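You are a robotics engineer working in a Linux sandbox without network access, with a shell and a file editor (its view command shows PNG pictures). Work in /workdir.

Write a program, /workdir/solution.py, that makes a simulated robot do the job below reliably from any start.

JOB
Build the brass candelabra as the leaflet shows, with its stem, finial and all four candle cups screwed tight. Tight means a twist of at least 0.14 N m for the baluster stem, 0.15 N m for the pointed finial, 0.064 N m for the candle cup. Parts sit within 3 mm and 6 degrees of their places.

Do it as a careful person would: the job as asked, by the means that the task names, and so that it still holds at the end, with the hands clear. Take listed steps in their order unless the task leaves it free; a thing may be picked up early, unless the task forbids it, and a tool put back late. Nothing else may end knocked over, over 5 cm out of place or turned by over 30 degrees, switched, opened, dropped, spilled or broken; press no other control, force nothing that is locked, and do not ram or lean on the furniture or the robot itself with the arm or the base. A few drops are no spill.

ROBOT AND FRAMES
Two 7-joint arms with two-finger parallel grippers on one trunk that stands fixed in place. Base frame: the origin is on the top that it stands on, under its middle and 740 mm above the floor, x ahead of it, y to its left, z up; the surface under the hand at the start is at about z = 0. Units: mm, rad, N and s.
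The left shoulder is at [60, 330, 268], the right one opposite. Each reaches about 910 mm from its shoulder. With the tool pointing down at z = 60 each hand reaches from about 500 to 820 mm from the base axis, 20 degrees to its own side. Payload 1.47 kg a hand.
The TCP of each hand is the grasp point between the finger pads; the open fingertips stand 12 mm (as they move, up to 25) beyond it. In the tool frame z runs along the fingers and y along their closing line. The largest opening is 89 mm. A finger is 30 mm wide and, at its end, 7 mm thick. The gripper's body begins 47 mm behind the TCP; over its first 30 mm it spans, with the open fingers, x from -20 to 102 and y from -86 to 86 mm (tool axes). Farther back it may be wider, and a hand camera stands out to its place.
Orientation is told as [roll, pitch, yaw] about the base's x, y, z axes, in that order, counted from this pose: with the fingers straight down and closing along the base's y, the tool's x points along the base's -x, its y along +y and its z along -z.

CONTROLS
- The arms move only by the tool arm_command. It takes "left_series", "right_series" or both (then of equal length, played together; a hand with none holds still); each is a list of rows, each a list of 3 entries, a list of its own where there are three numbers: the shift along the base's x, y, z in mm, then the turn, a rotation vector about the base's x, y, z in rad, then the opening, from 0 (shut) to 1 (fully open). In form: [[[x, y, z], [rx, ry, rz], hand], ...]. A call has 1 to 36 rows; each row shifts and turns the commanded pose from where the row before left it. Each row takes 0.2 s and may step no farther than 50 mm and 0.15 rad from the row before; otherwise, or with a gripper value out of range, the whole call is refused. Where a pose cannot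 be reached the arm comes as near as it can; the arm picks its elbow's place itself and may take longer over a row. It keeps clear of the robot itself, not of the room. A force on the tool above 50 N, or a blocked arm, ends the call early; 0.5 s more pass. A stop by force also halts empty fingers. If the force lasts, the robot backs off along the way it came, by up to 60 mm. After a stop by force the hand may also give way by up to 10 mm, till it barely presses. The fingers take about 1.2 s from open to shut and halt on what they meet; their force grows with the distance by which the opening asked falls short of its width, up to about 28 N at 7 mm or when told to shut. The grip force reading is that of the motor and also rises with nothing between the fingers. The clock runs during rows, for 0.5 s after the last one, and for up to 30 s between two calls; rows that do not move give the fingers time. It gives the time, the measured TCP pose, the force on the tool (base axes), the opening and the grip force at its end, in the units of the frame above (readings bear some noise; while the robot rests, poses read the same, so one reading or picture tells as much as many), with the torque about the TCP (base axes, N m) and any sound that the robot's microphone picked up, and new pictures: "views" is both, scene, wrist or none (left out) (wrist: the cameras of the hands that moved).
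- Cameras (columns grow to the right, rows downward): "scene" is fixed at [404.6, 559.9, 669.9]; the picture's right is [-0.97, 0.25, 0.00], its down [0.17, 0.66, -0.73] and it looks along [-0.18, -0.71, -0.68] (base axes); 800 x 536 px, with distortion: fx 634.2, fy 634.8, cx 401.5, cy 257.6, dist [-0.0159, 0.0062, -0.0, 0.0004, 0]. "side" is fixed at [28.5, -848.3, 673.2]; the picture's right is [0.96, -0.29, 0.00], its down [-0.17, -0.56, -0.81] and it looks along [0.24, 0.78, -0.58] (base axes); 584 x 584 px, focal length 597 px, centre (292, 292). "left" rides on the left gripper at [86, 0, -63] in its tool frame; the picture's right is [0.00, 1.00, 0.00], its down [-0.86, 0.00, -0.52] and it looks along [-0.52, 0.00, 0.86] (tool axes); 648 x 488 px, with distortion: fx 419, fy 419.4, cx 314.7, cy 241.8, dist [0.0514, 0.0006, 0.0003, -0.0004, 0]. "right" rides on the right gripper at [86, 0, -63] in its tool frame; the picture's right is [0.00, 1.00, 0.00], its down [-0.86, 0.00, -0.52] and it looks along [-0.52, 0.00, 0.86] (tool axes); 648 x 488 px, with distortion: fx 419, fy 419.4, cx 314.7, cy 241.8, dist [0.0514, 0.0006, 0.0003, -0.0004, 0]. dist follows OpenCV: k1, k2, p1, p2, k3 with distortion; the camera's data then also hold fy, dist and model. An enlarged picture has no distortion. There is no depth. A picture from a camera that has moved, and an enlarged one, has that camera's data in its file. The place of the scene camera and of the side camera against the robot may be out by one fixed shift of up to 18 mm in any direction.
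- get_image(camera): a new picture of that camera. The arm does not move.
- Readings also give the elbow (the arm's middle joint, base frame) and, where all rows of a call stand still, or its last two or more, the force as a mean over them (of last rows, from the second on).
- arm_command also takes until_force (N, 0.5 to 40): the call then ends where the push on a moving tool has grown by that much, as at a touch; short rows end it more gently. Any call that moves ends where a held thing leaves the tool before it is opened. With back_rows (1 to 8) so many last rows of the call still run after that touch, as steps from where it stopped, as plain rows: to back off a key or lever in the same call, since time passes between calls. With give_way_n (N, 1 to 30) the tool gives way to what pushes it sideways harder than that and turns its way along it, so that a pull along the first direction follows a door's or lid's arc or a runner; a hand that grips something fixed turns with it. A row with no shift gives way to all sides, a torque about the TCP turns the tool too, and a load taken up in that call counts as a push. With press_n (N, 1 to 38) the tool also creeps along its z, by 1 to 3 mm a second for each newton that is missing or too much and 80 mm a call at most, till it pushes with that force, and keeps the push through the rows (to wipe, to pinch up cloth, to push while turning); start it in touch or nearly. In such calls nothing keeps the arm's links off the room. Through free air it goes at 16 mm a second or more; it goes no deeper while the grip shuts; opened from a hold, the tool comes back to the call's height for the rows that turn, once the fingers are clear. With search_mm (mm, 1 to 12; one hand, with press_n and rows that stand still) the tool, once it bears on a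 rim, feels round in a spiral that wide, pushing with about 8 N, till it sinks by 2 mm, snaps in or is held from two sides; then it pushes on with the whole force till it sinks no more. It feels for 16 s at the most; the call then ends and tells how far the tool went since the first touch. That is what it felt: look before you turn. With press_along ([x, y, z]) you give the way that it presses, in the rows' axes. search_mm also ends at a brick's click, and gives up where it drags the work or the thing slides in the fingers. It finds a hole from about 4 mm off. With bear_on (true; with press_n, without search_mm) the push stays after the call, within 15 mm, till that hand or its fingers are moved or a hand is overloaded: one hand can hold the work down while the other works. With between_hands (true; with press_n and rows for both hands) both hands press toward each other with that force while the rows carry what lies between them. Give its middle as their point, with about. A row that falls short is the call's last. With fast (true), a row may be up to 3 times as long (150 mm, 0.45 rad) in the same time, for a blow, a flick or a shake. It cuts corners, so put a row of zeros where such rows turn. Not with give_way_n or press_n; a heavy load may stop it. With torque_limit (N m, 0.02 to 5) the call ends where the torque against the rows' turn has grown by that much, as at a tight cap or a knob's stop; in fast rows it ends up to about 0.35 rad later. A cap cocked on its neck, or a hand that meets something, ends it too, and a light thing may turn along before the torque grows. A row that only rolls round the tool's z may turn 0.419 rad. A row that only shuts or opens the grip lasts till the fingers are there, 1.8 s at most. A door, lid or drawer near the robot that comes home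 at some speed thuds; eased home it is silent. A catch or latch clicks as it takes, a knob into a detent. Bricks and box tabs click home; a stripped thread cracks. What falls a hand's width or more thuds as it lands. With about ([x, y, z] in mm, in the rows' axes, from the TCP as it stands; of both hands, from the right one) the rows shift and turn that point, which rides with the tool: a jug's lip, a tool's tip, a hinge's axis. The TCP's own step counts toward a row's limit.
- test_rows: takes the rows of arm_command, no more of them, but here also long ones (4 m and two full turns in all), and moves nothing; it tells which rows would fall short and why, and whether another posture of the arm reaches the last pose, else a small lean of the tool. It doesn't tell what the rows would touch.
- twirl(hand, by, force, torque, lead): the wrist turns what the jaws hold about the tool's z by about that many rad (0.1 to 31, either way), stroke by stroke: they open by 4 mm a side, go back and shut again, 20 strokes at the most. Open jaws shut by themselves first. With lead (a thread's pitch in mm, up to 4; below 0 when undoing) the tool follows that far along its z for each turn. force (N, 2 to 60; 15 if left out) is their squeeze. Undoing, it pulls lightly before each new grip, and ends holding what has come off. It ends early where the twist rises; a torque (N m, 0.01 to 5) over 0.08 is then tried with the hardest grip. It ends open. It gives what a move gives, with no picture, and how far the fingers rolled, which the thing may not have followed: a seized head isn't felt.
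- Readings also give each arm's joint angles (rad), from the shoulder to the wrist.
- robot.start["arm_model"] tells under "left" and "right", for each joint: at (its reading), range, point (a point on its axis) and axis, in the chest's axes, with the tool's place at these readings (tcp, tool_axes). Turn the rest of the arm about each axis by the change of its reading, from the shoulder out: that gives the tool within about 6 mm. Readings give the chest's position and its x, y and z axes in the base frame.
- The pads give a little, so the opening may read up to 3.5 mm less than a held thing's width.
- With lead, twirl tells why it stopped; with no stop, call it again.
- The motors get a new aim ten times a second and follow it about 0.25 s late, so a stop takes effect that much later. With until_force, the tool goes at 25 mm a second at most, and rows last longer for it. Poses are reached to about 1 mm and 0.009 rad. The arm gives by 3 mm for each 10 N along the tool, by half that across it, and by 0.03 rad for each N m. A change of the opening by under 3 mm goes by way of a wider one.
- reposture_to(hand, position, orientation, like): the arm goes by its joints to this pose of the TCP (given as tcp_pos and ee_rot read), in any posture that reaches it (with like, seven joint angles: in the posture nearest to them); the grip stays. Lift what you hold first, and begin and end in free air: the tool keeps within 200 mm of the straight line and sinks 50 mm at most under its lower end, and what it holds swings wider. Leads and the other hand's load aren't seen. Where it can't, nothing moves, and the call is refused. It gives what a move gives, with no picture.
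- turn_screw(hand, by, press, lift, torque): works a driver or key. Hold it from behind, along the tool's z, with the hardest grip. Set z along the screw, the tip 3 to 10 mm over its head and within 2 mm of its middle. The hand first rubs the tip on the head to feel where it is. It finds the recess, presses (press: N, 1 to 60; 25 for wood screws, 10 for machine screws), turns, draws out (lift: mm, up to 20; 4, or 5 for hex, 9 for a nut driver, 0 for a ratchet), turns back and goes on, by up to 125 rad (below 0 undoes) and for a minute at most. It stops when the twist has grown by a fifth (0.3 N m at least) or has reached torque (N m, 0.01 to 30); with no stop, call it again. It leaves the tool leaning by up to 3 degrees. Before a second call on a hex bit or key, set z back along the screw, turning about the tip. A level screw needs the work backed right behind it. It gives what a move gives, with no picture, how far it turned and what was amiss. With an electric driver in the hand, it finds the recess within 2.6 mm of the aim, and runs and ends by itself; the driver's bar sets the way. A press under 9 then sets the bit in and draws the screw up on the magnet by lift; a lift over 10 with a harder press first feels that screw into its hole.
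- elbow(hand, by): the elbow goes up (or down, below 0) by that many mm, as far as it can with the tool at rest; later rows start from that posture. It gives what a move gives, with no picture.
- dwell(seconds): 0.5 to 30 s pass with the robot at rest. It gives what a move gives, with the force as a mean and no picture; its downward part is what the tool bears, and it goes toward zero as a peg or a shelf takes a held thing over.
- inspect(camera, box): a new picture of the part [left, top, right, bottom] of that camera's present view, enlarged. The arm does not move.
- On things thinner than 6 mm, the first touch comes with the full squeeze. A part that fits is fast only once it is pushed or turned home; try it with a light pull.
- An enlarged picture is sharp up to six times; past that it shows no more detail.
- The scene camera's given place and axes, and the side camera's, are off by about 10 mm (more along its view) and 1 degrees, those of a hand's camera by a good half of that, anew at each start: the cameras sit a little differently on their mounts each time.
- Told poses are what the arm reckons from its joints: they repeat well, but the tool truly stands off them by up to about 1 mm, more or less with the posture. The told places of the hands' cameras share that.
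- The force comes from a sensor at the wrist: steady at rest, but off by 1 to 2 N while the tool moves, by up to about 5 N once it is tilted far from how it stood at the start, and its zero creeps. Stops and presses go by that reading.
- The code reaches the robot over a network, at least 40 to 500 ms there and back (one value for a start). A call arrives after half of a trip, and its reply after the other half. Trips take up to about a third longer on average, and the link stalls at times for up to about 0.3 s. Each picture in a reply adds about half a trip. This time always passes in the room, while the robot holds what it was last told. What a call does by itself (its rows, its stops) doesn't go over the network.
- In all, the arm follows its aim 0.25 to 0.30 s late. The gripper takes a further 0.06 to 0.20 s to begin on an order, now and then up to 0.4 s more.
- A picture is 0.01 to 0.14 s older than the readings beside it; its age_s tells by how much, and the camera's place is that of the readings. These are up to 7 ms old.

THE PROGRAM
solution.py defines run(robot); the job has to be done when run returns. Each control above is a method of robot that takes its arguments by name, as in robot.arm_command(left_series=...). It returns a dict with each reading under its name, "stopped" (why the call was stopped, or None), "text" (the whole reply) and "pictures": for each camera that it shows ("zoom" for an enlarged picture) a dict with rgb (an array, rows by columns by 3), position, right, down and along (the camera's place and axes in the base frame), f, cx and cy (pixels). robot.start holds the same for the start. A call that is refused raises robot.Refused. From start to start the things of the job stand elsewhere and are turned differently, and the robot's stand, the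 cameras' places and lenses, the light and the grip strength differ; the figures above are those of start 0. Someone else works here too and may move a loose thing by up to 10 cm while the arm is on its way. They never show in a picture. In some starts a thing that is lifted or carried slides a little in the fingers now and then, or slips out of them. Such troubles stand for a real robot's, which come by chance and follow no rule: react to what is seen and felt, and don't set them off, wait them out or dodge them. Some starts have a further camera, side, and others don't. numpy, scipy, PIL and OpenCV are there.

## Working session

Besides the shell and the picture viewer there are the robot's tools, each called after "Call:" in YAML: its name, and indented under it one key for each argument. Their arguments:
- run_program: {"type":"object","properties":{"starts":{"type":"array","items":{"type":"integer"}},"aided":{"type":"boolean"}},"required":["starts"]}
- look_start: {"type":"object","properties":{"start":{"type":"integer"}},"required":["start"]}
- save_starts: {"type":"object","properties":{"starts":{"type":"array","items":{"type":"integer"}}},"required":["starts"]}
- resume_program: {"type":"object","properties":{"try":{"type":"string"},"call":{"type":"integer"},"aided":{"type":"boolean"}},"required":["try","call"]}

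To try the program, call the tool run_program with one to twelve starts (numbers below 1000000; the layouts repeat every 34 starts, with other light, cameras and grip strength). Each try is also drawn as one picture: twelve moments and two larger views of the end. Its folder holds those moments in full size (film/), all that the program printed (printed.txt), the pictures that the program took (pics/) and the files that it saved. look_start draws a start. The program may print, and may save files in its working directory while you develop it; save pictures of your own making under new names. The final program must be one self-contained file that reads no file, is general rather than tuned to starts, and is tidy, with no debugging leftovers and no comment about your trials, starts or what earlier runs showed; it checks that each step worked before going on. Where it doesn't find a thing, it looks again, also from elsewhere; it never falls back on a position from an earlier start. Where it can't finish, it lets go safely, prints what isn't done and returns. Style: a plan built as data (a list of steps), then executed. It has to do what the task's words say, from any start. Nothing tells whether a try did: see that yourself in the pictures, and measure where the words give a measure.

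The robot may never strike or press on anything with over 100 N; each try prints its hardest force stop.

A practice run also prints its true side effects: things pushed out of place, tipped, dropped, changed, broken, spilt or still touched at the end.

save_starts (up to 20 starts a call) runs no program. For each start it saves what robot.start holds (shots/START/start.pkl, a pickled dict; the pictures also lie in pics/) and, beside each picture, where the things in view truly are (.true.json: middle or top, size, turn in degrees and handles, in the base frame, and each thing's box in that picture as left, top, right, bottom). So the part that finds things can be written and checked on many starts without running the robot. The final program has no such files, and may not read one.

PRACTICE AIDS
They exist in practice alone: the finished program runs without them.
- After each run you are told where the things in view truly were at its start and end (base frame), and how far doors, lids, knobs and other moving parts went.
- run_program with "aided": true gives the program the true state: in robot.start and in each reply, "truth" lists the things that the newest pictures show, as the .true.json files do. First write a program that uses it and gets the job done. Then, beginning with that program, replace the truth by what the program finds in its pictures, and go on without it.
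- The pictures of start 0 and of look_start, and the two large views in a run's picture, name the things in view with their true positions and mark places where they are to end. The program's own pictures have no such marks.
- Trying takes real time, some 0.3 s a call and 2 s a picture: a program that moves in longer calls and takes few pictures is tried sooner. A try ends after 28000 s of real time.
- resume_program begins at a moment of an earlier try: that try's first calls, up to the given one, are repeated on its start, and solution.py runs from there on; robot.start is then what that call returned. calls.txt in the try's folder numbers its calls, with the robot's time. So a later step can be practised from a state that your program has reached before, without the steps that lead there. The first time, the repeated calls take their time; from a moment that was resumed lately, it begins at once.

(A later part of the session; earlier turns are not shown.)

```bash
cd /workdir && cat src/j_bench.py; cat dev/lib.py dev/data.py dev/truth.py dev/plantest.py
```

```text
# ---------------------------------------------------------------- the bench: what lies where, and getting about

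STATIONS = (((230, 120), (480, 120), (500, 400), (300, 430)),
            ((250, 0), (420, 30), (560, 280), (420, 520), (230, 560), (280, 250)))
FOUND = 0.15  # the share of a part's edges that have to be seen where it is taken to be


class Bench:
    """The two hands, and what they have found on the table."""

    def __init__(self, robot):
        self.hands = [Hand(robot, "left"), Hand(robot, "right")]
        self.parts, self.ground, self.dead_ends = [], None, []
        self.surveys, self.stale = 0, True

    def loose(self, kind=None):
        return [part for part in self.parts if not part.mounted and kind in (None, part.kind)]

    def mounted(self, kind=None):
        return [part for part in self.parts if part.mounted and kind in (None, part.kind)]

    def other(self, hand):
        return self.hands[hand is self.hands[0]]

    def planner(self, without=None, solids=()):
        solids = [part.skin for part in self.parts if part is not without] + list(solids)
        solids += [hand.surface(slice(None), 5) for hand in self.hands if hand.held is without is not None and hand.presents]
        return Planner(self.ground, solids, self.dead_ends)

    def rise(self, hand):
        """Takes the hand up into free air: back along the fingers at first, if they are round something."""
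        if hand.tool[2, 3] < SAFE_HEIGHT - 15:
            clear = shifted(hand.tool, 30 * Z if hand.held else -40 * hand.tool[:3, 2])
            hand.move(clear, shifted(clear, max(SAFE_HEIGHT - clear[2, 3], 0) * Z))

    def over(self, hand, heading, reach, height):
        return tool_down(hand.chain.shoulder * [1, 1, 0] + turn(heading * Z) @ X * reach + height * Z, heading + np.pi)

    def park(self, hand):
        if not hand.parked:
            self.rise(hand)
            self.swing(hand, self.over(hand, hand.outward, 560, 420))
            hand.parked = True

    def swing(self, hand, frame, joints=None):
        """Goes through free air to a pose, by a higher way where the direct one is not clear."""
        joints = hand.chain.posture(frame) if joints is None else joints
        if not self.swing_is_clear(hand, joints) or not hand.swing(frame, joints):
            for position in (hand.tool[:3, 3], frame[:3, 3]):
                high = self.over(hand, bearing(position - hand.chain.shoulder), 400, 450)
                hand.swing(high, hand.chain.posture(high))
            if not hand.swing(frame, joints):
                raise Setback(f"the {hand.side} hand cannot get to {frame[:3, 3].round()}")

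    def swing_is_clear(self, hand, joints):
        if self.ground is None:
            return True
        frames = hand.chain.forward(np.linspace(hand.joints, joints, 14)[1:-1])[0]
        planner, load = self.planner(hand.held), apply(hand.hold, hand.held.shape.skin[:150]) if hand.held else None
        return all(planner.crowding(frame, float(hand.gap), load) < 0.5 for frame in frames)

    def travel(self, hand, frame, joints=None):
        if not self.other(hand).presents:
            self.park(self.other(hand))
        self.rise(hand)
        self.swing(hand, frame, joints)

    def enter(self, route):
        """Goes to a route's gate and on to its hover, once the arm is known to get to its end."""
        try:
            self.travel(route.hand, route.gate, route.joints)
            if not route.hand.can_move(route.hover, route.end):
                raise Setback("the arm would meet the robot on the way down")
        except Slipped:
            raise
        except Setback:
            self.dead_ends.append((route.hand.side, route.end))
            raise
        route.hand.go(route.hover, settle=1)

    def make_room(self):
        """Brings the hands up, the left one to its own side."""
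        for hand in self.hands:
            hand.move(shifted(hand.tool, max(350 - hand.tool[2, 3], 0) * Z))
        self.hands[0].move(tool_down((400, max(250, self.hands[0].tool[1, 3]), 350), 0))

    def orbit(self, hand, place, slant=np.pi / 4):
        """Four pictures from above a place, a quarter turn apart."""
        self.travel(hand, tool_down((*place, SAFE_HEIGHT - 10), bearing(place - hand.chain.shoulder[:2]) + slant))
        way, views = 1 if hand.roll_room(1) > hand.roll_room(-1) else -1, []
        for by in (0, 1, 1, 1):
            hand.roll(way * by * np.pi / 2)
            views.append(hand.view())
        return views

    def survey(self, stations):
        views = []
        for hand in sorted(self.hands, key=lambda hand: hand.parked):
            hand.set_gap(FULL_GAP)
            own = []
            for x, y in stations:
                try:
                    own += self.orbit(hand, np.array([x, y * hand.outward]), np.pi / 4 + 0.25 * (self.surveys % 3 == 2))
                except Setback as setback:
                    print("left out a viewpoint:", setback)
            if hand.lens.beside_fingers is None:
                learn_table_tint(hand.lens, own)
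                calibrate(hand.lens, own)
            views += own
        self.surveys += 1
        return views

    def take_stock(self):
        """Finds every part that is not yet on the candelabra, and what else stands on the table."""
        views, mounted = [], self.mounted()
        wanted = {kind: count - len(self.mounted(kind)) for kind, count in COUNTS.items()}
        for stations in STATIONS:
            views += self.survey(stations)
            if mounted:
                self.find_candelabra(views)
            self.parts = mounted + find_parts(views, wanted, mounted)
            if len(self.parts) == sum(COUNTS.values()):
                break
        self.ground, self.stale = Ground(views, self.parts), False
        keep(self, views)  # DEV

    def find_candelabra(self, views):
        """Follows the candelabra, should it have been pushed or turned."""
        foot = self.mounted("foot")[0]
        seen = self.refit(foot, views_of(foot, views), (3, 3, 1, 0.1, 0.1, 0.1), play=0.6)
        seen = seen if seen.support > FOUND else next(iter(find_parts(views, {"foot": 1})), foot)
        self.move_candelabra((seen.frame - foot.frame)[:3, 3] * [1, 1, 0])
        marks = self.mounted("arm") or self.mounted("hub")

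        def seen_turned(by):
            fits = []
            for part in marks[:2]:
                guess = Part(part.kind, turned(part.frame, by * Z, foot.centre))
                fits.append(fit(part.shape, guess.frame, views_of(guess, views)[:4], (2, 2, 1, 0.1, 0.1, 2), reach=(4, 2), play=0.6))
            more = np.mean([rotation_vector(frame[:3, :3] @ part.frame[:3, :3].T)[2] for (frame, _), part in zip(fits, marks)])
            return sum(support for _, support in fits) - 0.02 * abs(by), more

        if marks:
            self.move_candelabra(by=max(map(seen_turned, np.arange(-10, 11) * 0.075))[1])

    def move_candelabra(self, shift=np.zeros(3), by=0.0):
        centre = self.mounted("foot")[0].centre
        for part in self.mounted():
            part.frame = shifted(turned(part.frame, by * Z, centre), shift)

    def shot(self, hand, point, radius):
        """An enlarged picture, with what the hands put in its way."""
        view = hand.view(point, radius)
        view.screens = np.concatenate([hand.surface(slice(2), 1.5)] + [other.surface(slice(4), 1.5) for other in self.hands if other.presents])
        view.load = apply(hand.held.frame, hand.held.shape.points) if hand.held else np.zeros((0, 3))
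        return view

    def look(self, hand, point, radius):
        """Two enlarged pictures of a place, from either side of a roll of the tool; the last from where the hand stands."""
        home, planner = hand.tool, self.planner(hand.held)
        load = apply(hand.hold, hand.held.shape.skin[:150]) if hand.held else None
        for by in sorted((1.55, -1.55, 0.9, -0.9), key=lambda by: (-abs(by), -hand.roll_room(np.sign(by)))):
            sweep = [home @ pose(rotation=turn(Z * by * share)) for share in (0.25, 0.5, 0.75, 1)]
            sight = apply(inverse(sweep[-1] @ CAMERA_ON_TOOL), point)
            if (hand.roll_room(np.sign(by)) > abs(by) + 0.1 and (np.abs(sight[:2]) < sight[2] * np.array([0.6, 0.45])).all()
                    and max(planner.crowding(frame, float(hand.gap), load) for frame in sweep) < 2 and hand.can_move(sweep[-1])):
                hand.roll(by)
                first = self.shot(hand, point, radius)
                hand.roll(-by)
                break
        else:
            hand.move(shifted(home, 50 * Z), settle=1)
            first = self.shot(hand, point, radius)
            hand.move(home, settle=1)
        return [first, self.shot(hand, point, radius)]

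    def refit(self, part, views, slack, **options):
        """The part as the views show it, with an eye to what hides it."""
        near = [apply(other.frame, other.shape.points) for other in self.parts if other is not part
                and all(other is not hand.held for hand in self.hands) and length(other.centre - part.centre) < 130]
        screened = [copy.copy(view) for view in views]
        for view in screened:
            view.screens = np.concatenate([view.screens, view.load, *near])
        seen = best_fit(part.kind, part.frame, screened, slack, **options)
        record(part, seen, screened)  # DEV
        return seen

    def locate(self, hand, part):
        """Looks closely at a loose part and corrects its pose."""
        upright = part.kind != "arm" and part.tilt < 0.1 and not self.other(hand).presents
        views = self.look(hand, part.centre, 0.55 * part.shape.span + 14)
        seen = self.refit(part, views, (4, 4, 2, 0.1, 0.1, 10) if upright else (4, 4, 3, 5, 5, 5), reach=(8, 4, 2, 1))
        if seen.support < FOUND:
            self.stale = True
            raise Setback(f"the {part.kind} is no longer where it was")
        rest = min((0, PEG_TOP), key=lambda z: abs(z - seen.frame[2, 3]))
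        part.frame = shifted(seen.frame, (rest - seen.frame[2, 3]) * Z) if upright and abs(rest - seen.frame[2, 3]) < 3 else seen.frame
import glob,os,sys,pickle,time
for _f in sorted(glob.glob('/workdir/src/*.py')): exec(compile(open(_f).read(),_f,'exec'))
np.set_printoptions(precision=2,suppress=True,linewidth=170)
exec(open('/workdir/dev/lib.py').read())
sys.path.insert(0,'/workdir/dev')
from truth import SHORT
def load(d): return pickle.load(open(f'/workdir/runs/{d}/pics.pkl','rb'))
def mont(ims,out,cols=4,w=400):
    h=int(w*ims[0].shape[0]/ims[0].shape[1]); ims=[cv2.resize(i if i.ndim==3 else np.dstack([i]*3),(w,h),interpolation=cv2.INTER_AREA) for i in ims]
    while len(ims)%cols: ims.append(ims[0]*0)
    cv2.imwrite('/workdir/view/'+out,np.vstack([np.hstack(ims[i:i+cols]) for i in range(0,len(ims),cols)])[:,:,::-1])
def views(D):
    lens={h:Lens() for h in('left','right')}; V=[]
    for p in D['pics']:
        if p['cam'] not in lens: continue
        v=View(p,lens[p['cam']],np.array(p['state'][p['cam']+'_tcp_pos'])); v.tag=p['tag']; v.cam=p['cam']; v.truth=p['truth']; V.append(v)
    return lens,V
RUNS=[f'009_start{s}' for s in(0,1,4,7,10,17,25,33)]
def true_frame(t):
    k=SHORT[t['name']]; c=np.array(t['centre']); R=turn(Z*np.radians(t['yaw']))
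    if k=='arm': return k,pose(c-R@[38,0,28],R)
    return k,pose([*c[:2],t['foot_top_z'][0]],R)
def draw(v,items,scale=1,color=(255,0,0)):
    im=cv2.resize(v.rgb,None,fx=scale,fy=scale,interpolation=cv2.INTER_CUBIC)
    for k,F in items:
        p,a,o=visible_edges(SHAPES[k] if isinstance(k,str) else k,F,v)
        if not len(p): continue
        for uv,oo in zip((v.project(p)+.5)*scale-.5,o): cv2.circle(im,tuple((uv*8).round().astype(int).tolist()),8,color if oo else (0,128,255),-1,cv2.LINE_AA,3)
    return im
def prep(d):
    D=load(d); lens,V=views(D); f=f'/workdir/runs/{d}/cal.pkl'
    C=pickle.load(open(f,'rb')) if os.path.exists(f) else {}
    for h in lens:
        W=[v for v in V if v.cam==h and v.tag=='survey']; learn_table_tint(lens[h],W)
        if h not in C: C[h]=calibrate(lens[h],W)
        lens[h].remount(C[h]); lens[h].beside_fingers=np.float32(finger_distance(W)>4)
    pickle.dump(C,open(f,'wb'))
    from truth import things
    T=things(int(d.split('start')[1])%34)
    G=[]
    for v in V:
        if v.tag=='survey': continue
        if not G or G[-1][0].tag!=v.tag or len(G[-1])==4: G.append([])
        G[-1].append(v)
    G=[(min([t for t in T if t['name']==g[0].tag],key=lambda t:length((t['centre']-g[0].tool[:3,3])[:2])),g) for g in G]
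    return lens,V,T,G,C
import json,glob,numpy as np
def things(s):
    out=[]
    for f in sorted(glob.glob(f'/workdir/shots/{s}/pics/*.true.json')):
        for t in json.load(open(f))['things']:
            if not any(o['name']==t['name'] and o['centre']==t['centre'] for o in out): out.append(t)
    return out
SHORT={'candelabra foot':'foot','arm hub':'hub','scroll arm':'arm','drip pan':'pan','baluster stem':'stem','pointed finial':'finial','candle cup':'cup'}
exec(open('/workdir/dev/data.py').read())
trace=note=lambda *a:None
class R: start=pickle.load(open('/workdir/shots/0/start.pkl','rb'))
hands=[Hand(R,s) for s in('left','right')]
def desc(r):
    if not r: return 'NONE'
    c,g,f,b,goal=r; return f"{c:.1f}{f.hand.side[0]} p{PINCHES[p.kind].index(g.pinch)} {np.degrees(lean_of(f.end)):.0f}>{np.degrees(lean_of(b.end)):.0f}"
if __name__=='__main__':
  for d in RUNS[int(sys.argv[1])::2]:
    P=pickle.load(open(f'/workdir/runs/{d}/parts.pkl','rb')); g=pickle.load(open(f'/workdir/runs/{d}/ground.pkl','rb')); print(d,end=' '); t0=time.time()
    for p in P:
        if p.kind=='foot': continue
        site=pose((330,0,139)); hub=Part('hub',site); extra=[hub,Part('finial',shifted(site,18*Z))] if p.kind=='arm' else []
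        goals=[(site@pose(19*Q@X+Z,Q),0) for Q in QUARTERS] if p.kind=='arm' else [(site@pose((0,0,0),turn(Z*a)),0) for a in STEPS_ROUND]
        pl=Planner(g,[q for q in P if q is not p and not(p.kind=='arm' and q.kind in('hub','stem','finial') and length(q.centre-p.centre)>70)]+extra,[]); r=pl.transfer(hands,p,goals,17)
        if not r or r[0]>2.5: print(f"{p.kind}{p.centre[:2].round().astype(int)}t{np.degrees(p.tilt):.0f}:{desc(r)}",end=' | ')
    print(round(time.time()-t0),'s',flush=True)
```

```bash
cd /workdir && cat solution.py dev/ex2.py dev/ex.py | head -200; ls runs/010_start10 runs/010_start10/pics | head -40; head -30 runs/010_start10/calls.txt
```

```text
exec(open('/workdir/dev/ex2.py').read())
def run(robot):
    e=Ex2(robot); S={'left':1,'right':-1}; L,R='left','right'
    az=lambda h,p:bearing(np.array(p)-e.ch[h].shoulder[:len(p)])
    def down(h,p,rel=np.pi): return tool_down(p,az(h,p)+rel)
    def at(h,a,r,z): return e.ch[h].shoulder*[1,1,0]+[r*np.cos(a),S[h]*r*np.sin(a),z]
    try:
        e.go(L,tool_down([400,250,350],0))
        for a,r,z in((1.0,560,420),(0.0,560,420)):
            if a==0: continue
            e.rep(R,down(R,at(R,a,r,z)))
            for p in((250,-200),(200,-200),(166,-240),(210,-331),(145,-279),(52,-104),(31,-198),(102,24)):
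                for rel in(np.pi,np.pi/2):
                    if e.rep(L,down(L,[*p,300],rel)): e.test(L,down(L,[*p,40],rel)); e.rep(L,down(L,[330,-100,300]))
            e.rep(L,down(L,[330,-100,300])); e.grip(L,.65)
            for p in((166,-240),(210,-331),(145,-279),(159,-319),(135,-245),(31,-198),(52,-104),(102,24)):
                for rel in(np.pi*.5,np.pi,-np.pi*.5):
                    F=down(L,[*p,40],rel); G=down(L,[*p,300],rel); A=e.aim[L]
                    r1=e.mk(L,G,step=150,rot=1); e.aim[L]=G; r2=e.mk(L,F,step=30); e.aim[L]=A
                    e.say('  far',p,round(rel,1),len(r1),len(r2),robot.test_rows(left_series=r1+r2)['text'])
        # near hand, folded
        e.rep(L,down(L,at(L,1.0,560,420)))
        for p in((159,-319),(145,-279),(126,-439),(200,-280)):
            for yaw in(0,np.pi/2):
                F=tool_down([*p,150],az(R,p)+np.pi+yaw); Q=e.ch[R].postures(F); e.say(p,yaw,len(Q))
                e.rep(R,down(R,[350,-330,300]))
                for q in Q[:2]:
                    if e.rep(R,tool_down([*p,280],az(R,p)+np.pi+yaw),q): e.test(R,shifted(F,-110*Z)); break
        e.rep(R,down(R,[350,-330,300]))
        # hands together: right horizontal, left down
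        for cam in(1,-1):
            e.rep(L,down(L,[350,330,420])); e.grip(R,.2); e.grip(L,.5)
            F=pose([380,0,330],np.array([[0,0,cam],[cam,0,0],[0,1,0]]).T*1.)
            e.say(np.linalg.det(F[:3,:3]),e.ch[R].postures(F)[:3])
            if e.rep(R,F):
                for z in(560,500,450,420):
                    if not e.rep(L,tool_down([380,0,z],-np.pi/2-cam*0.)): break
                e.go(L,tool_down([380,0,e.aim[L][2,3]],-np.pi/2))
                e.test(L,tool_down([380,0,365],-np.pi/2)); e.test(L,tool_down([380,0,380],0)); 
                e.go(L,tool_down([380,0,385],-np.pi/2),step=10); e.pic('scene'); e.pic('side') if 'side' in robot.start['pictures'] else 0; e.pic(L)
                for z in(380,375,370,365,360,355): e.test(L,tool_down([380,0,z],-np.pi/2))
                e.go(L,tool_down([380,0,450],-np.pi/2)); e.by(L,[0,250,0])
    finally: e.save()
exec(open('/workdir/dev/lib.py').read())
class Ex2:
    def __init__(s,robot):
        s.r=robot; s.last=robot.start; s.ch={h:Chain(robot.start,h) for h in('left','right')}
        s.aim={h:s.pose(h) for h in s.ch}; s.g={h:1. for h in s.ch}; s.pics=[]; s.t0=time.time(); s.log=open('log.txt','w')
    def pose(s,h): return pose(s.last[h+'_tcp_pos'],Rotation.from_euler('xyz',s.last[h+'_ee_rot']).as_matrix()@TOOL_DOWN)
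    def say(s,*a): print(*a,file=s.log,flush=True)
    def show(s,h,tag=''):
        r=s.last
        s.say(f"[{time.time()-s.t0:.0f}] {h[0]} {tag} t={r['t']} p={r[h+'_tcp_pos']} r={r[h+'_ee_rot']} F={r[h+'_force']} T={r[h+'_wrist_torque']} gap={r[h+'_finger_gap']} q={r[h+'_joint angles']}",
          [l for l in r['text'].split('\n') if not l.startswith(('left','right','chest','t:'))])
    def mk(s,h,F,g=None,step=45,rot=.14):
        A=s.aim[h]; d=F[:3,3]-A[:3,3]; w=rotation_vector(F[:3,:3]@A[:3,:3].T)
        if length(d)<.01 and length(np.cross(w,A[:3,2]))<1e-3: rot=.4
        n=int(max(length(d)/step,length(w)/rot))+1
        return [[(d/n).tolist(),(w/n).tolist(),s.g[h] if g is None else g]]*n
    def rows(s,h,rows,tag='',**k):
        s.last=s.r.arm_command(**{h+'_series':rows},**k)
        if s.last['stopped'] or 'press_n' in k or 'give_way_n' in k: s.aim[h]=s.pose(h)
        else:
            for d,w,g in rows: s.aim[h]=pose(s.aim[h][:3,3]+d,turn(w)@s.aim[h][:3,:3])
        s.g[h]=rows[-1][2]; s.show(h,tag); return s.last
    def go(s,h,F,g=None,step=45,still=0,tag='go',**k):
        rows=s.mk(h,F,g,step); rows=rows+[[[0,0,0],[0,0,0],rows[0][2]]]*still
        for i in range(0,len(rows),36):
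            s.rows(h,rows[i:i+36],tag,**k)
            if s.last['stopped']: break
        return s.last
    def by(s,h,d,**k): return s.go(h,shifted(s.aim[h],np.array(d,float)),**k)
    def grip(s,h,g): return s.rows(h,[[[0,0,0],[0,0,0],g]],'grip')
    def test(s,h,F,tag=''):
        t=s.r.test_rows(**{h+'_series':s.mk(h,F,step=25)[:36]})['text']; s.say('  TEST',h,tag,F[:3,3].round(),t); return 'every row' in t
    def rep(s,h,F,q=None,still=0):
        if q is None:
            Q=s.ch[h].postures(F)
            if not len(Q): s.say('no ik',h,F[:3,3]); return False
            q=Q[0]
        try: s.last=s.r.reposture_to(hand=h,position=F[:3,3].tolist(),orientation=Rotation.from_matrix(F[:3,:3]@TOOL_DOWN).as_euler('xyz').tolist(),like=list(map(float,q)))
        except s.r.Refused as e: s.say('REFUSED',h,F[:3,3].round(),q,e); return False
        s.aim[h]=F.copy(); s.show(h,f'rep {q}')
        if still: s.go(h,F,still=still-1)
        return True
    def pic(s,h,tag='',at=None,size=None):
        box=None
        if at is not None:
            if h in s.ch:
                T=s.pose(h); c=apply(T,np.array([86,0,-63.])); A=T[:3,:3]@np.array([[0,1,0],[-.8564,0,-.5163],[-.5163,0,.8564]]).T; P=dict(f=419,cx=320,cy=244); W,H=648,488
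            else:
                P=s.r.start['pictures'][h]; c=P['position']; A=np.array([P['right'],P['down'],P['along']]).T; H,W=P['rgb'].shape[:2]
            x=A.T@(np.array(at)-c); u=P['f']*x[0]/x[2]+P['cx']; v=P['f']*x[1]/x[2]+P['cy']; r=P['f']*size/2/x[2]
            box=[int(max(0,u-r*4/3)),int(max(0,v-r)),int(min(W,u+r*4/3)),int(min(H,v+r))]
        r=s.r.get_image(camera=h) if box is None else s.r.inspect(camera=h,box=box)
        P=list(r['pictures'].values())[0]
        s.pics.append(dict(P,cam=h,tag=tag,box=box,state={k:v for k,v in s.last.items() if k not in('pictures','text','truth')},truth=r.get('truth')))
        return P
    def save(s): pickle.dump(dict(pics=s.pics,start={k:v for k,v in s.r.start.items() if k!='pictures'}),open('pics.pkl','wb'))
import numpy as np, pickle, time, os
from scipy.spatial.transform import Rotation as Rot
R0=np.diag([-1.,1.,-1.])
def rpy(r=0,p=0,y=0): return Rot.from_euler('xyz',[r,p,y]).as_matrix()@R0
def pose(r,h): return np.array(r[h+'_tcp_pos'],float), Rot.from_euler('xyz',r[h+'_ee_rot']).as_matrix()@R0
class Ex:
    def __init__(s,robot):
        s.r=robot; s.last=robot.start; s.cmd={h:list(pose(s.last,h)) for h in('left','right')}
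        s.g={h:min(1,s.last[h+'_finger_gap']/89) for h in('left','right')}; s.pics=[]; s.t0=time.time()
    def show(s,h,tag=''):
        r=s.last
        print(f"[{time.time()-s.t0:.0f}] {tag} t={r['t']} p={r[h+'_tcp_pos']} r={r[h+'_ee_rot']} F={r[h+'_force']} T={r[h+'_wrist_torque']} gap={r[h+'_finger_gap']} gf={r[h+'_grasp_force']} q={r[h+'_joint angles']} stop={r['stopped']}",
          [l for l in r['text'].split('\n') if not l.startswith(('left','right','chest','t:'))],flush=True)
    def rows(s,h,rows,tag='',**k):
        s.last=s.r.arm_command(**{h+'_series':rows},**k)
        if s.last['stopped'] or 'press_n' in k or 'give_way_n' in k: s.cmd[h]=list(pose(s.last,h))
        else:
            for d,w,g in rows:
                s.cmd[h][0]=s.cmd[h][0]+d; s.cmd[h][1]=Rot.from_rotvec(w).as_matrix()@s.cmd[h][1]
        s.g[h]=rows[-1][2]; s.show(h,tag); return s.last
    def go(s,h,p=None,R=None,g=None,step=45,still=0,tag='go',**k):
        p0,Ra=s.cmd[h]; p=p0 if p is None else np.array(p,float); R=Ra if R is None else R
        g=s.g[h] if g is None else g
        d=p-p0; w=Rot.from_matrix(R@Ra.T).as_rotvec()
        n=int(max(np.linalg.norm(d)/step,np.linalg.norm(w)/0.14))+1
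        rows=[[(d/n).tolist(),(w/n).tolist(),g]]*n+[[[0,0,0],[0,0,0],g]]*still
        for i in range(0,len(rows),36): s.rows(h,rows[i:i+36],tag,**k)
        return s.last
    def by(s,h,d,**k): return s.go(h,s.cmd[h][0]+d,**k)
    def grip(s,h,g): return s.rows(h,[[[0,0,0],[0,0,0],g]],'grip')
    def call(s,name,h,**k):
        s.last=getattr(s.r,name)(**(k if name=='dwell' else dict(k,hand=h)))
        if name!='dwell': s.cmd[h]=list(pose(s.last,h))
        s.show(h,name); return s.last
    def pic(s,cam,tag='',at=None,size=None,box=None):
        if at is not None:
            if cam in('left','right'):
                p,R=pose(s.last,cam); c=p+R@[86,0,-63]; A=R@np.array([[0,1,0],[-.8564,0,-.5163],[-.5163,0,.8564]]).T
                P=s.r.start['pictures'].get(cam) or dict(f=419,cx=320,cy=244)
            else:
                P=s.r.start['pictures'][cam]; c=P['position']; A=np.array([P['right'],P['down'],P['along']]).T
            x=A.T@(np.array(at)-c); u=P['f']*x[0]/x[2]+P['cx']; v=P['f']*x[1]/x[2]+P['cy']; r=P['f']*size/2/x[2]
            W,H=(648,488) if cam in('left','right') else (800,536)
            box=[int(max(0,u-r*4/3)),int(max(0,v-r)),int(min(W,u+r*4/3)),int(min(H,v+r))]
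        r=s.r.get_image(camera=cam) if box is None else s.r.inspect(camera=cam,box=box)
        P=list(r['pictures'].values())[0]
        s.pics.append(dict(P,cam=cam,tag=tag,zoom=box is not None,state={k:v for k,v in s.last.items() if k not in('pictures','text')},truth=r.get('truth')))
        print('  pic',len(s.pics)-1,cam,tag,box,flush=True)
        return P
    def save(s): pickle.dump(s.pics,open('pics.pkl','wb'))
    def rep(s,h,p,R,q3=0.):
        from kin0 import Chain
        q=Chain(s.r.start,h).ik(np.array(p,float),R,q3); print('   like',None if q is None else q.round(2))
        k={} if q is None else dict(like=q.tolist())
        s.call('reposture_to',h,position=list(map(float,p)),orientation=Rot.from_matrix(R@R0.T).as_euler('xyz').tolist(),**k)
        s.cmd[h]=[np.array(p,float),R]
runs/010_start10:
calls.txt
film
film.png
log.txt
pics
pics.pkl
printed.txt
solution.py

runs/010_start10/pics:
000_left.json
000_left.png
000_right.json
000_right.png
000_scene.json
000_scene.png
000_side.json
000_side.png
121_scene.json
121_scene.png
122_side.json
122_side.png
123_left.json
123_left.png
142_scene.json
142_scene.png
143_side.json
143_side.png
144_left.json
144_left.png
1 1.9 s arm_command
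2 5.4 s reposture_to
3 9.5 s reposture_to
4 9.6 s test_rows
5 11.6 s reposture_to
6 15.1 s reposture_to
7 15.3 s test_rows
8 17.9 s reposture_to
9 19.9 s reposture_to
10 20.1 s test_rows
11 22.2 s reposture_to
12 24.8 s reposture_to
13 25.0 s test_rows
14 27.6 s reposture_to
15 30.6 s reposture_to
16 30.8 s test_rows
17 33.2 s reposture_to
18 36.7 s reposture_to
19 36.8 s test_rows
20 39.6 s reposture_to
21 40.9 s reposture_to
22 41.1 s test_rows
23 42.1 s reposture_to
24 45.0 s reposture_to
25 45.1 s test_rows
26 47.8 s reposture_to
27 49.5 s reposture_to
28 49.6 s test_rows
29 51.3 s reposture_to
30 54.0 s reposture_to
```

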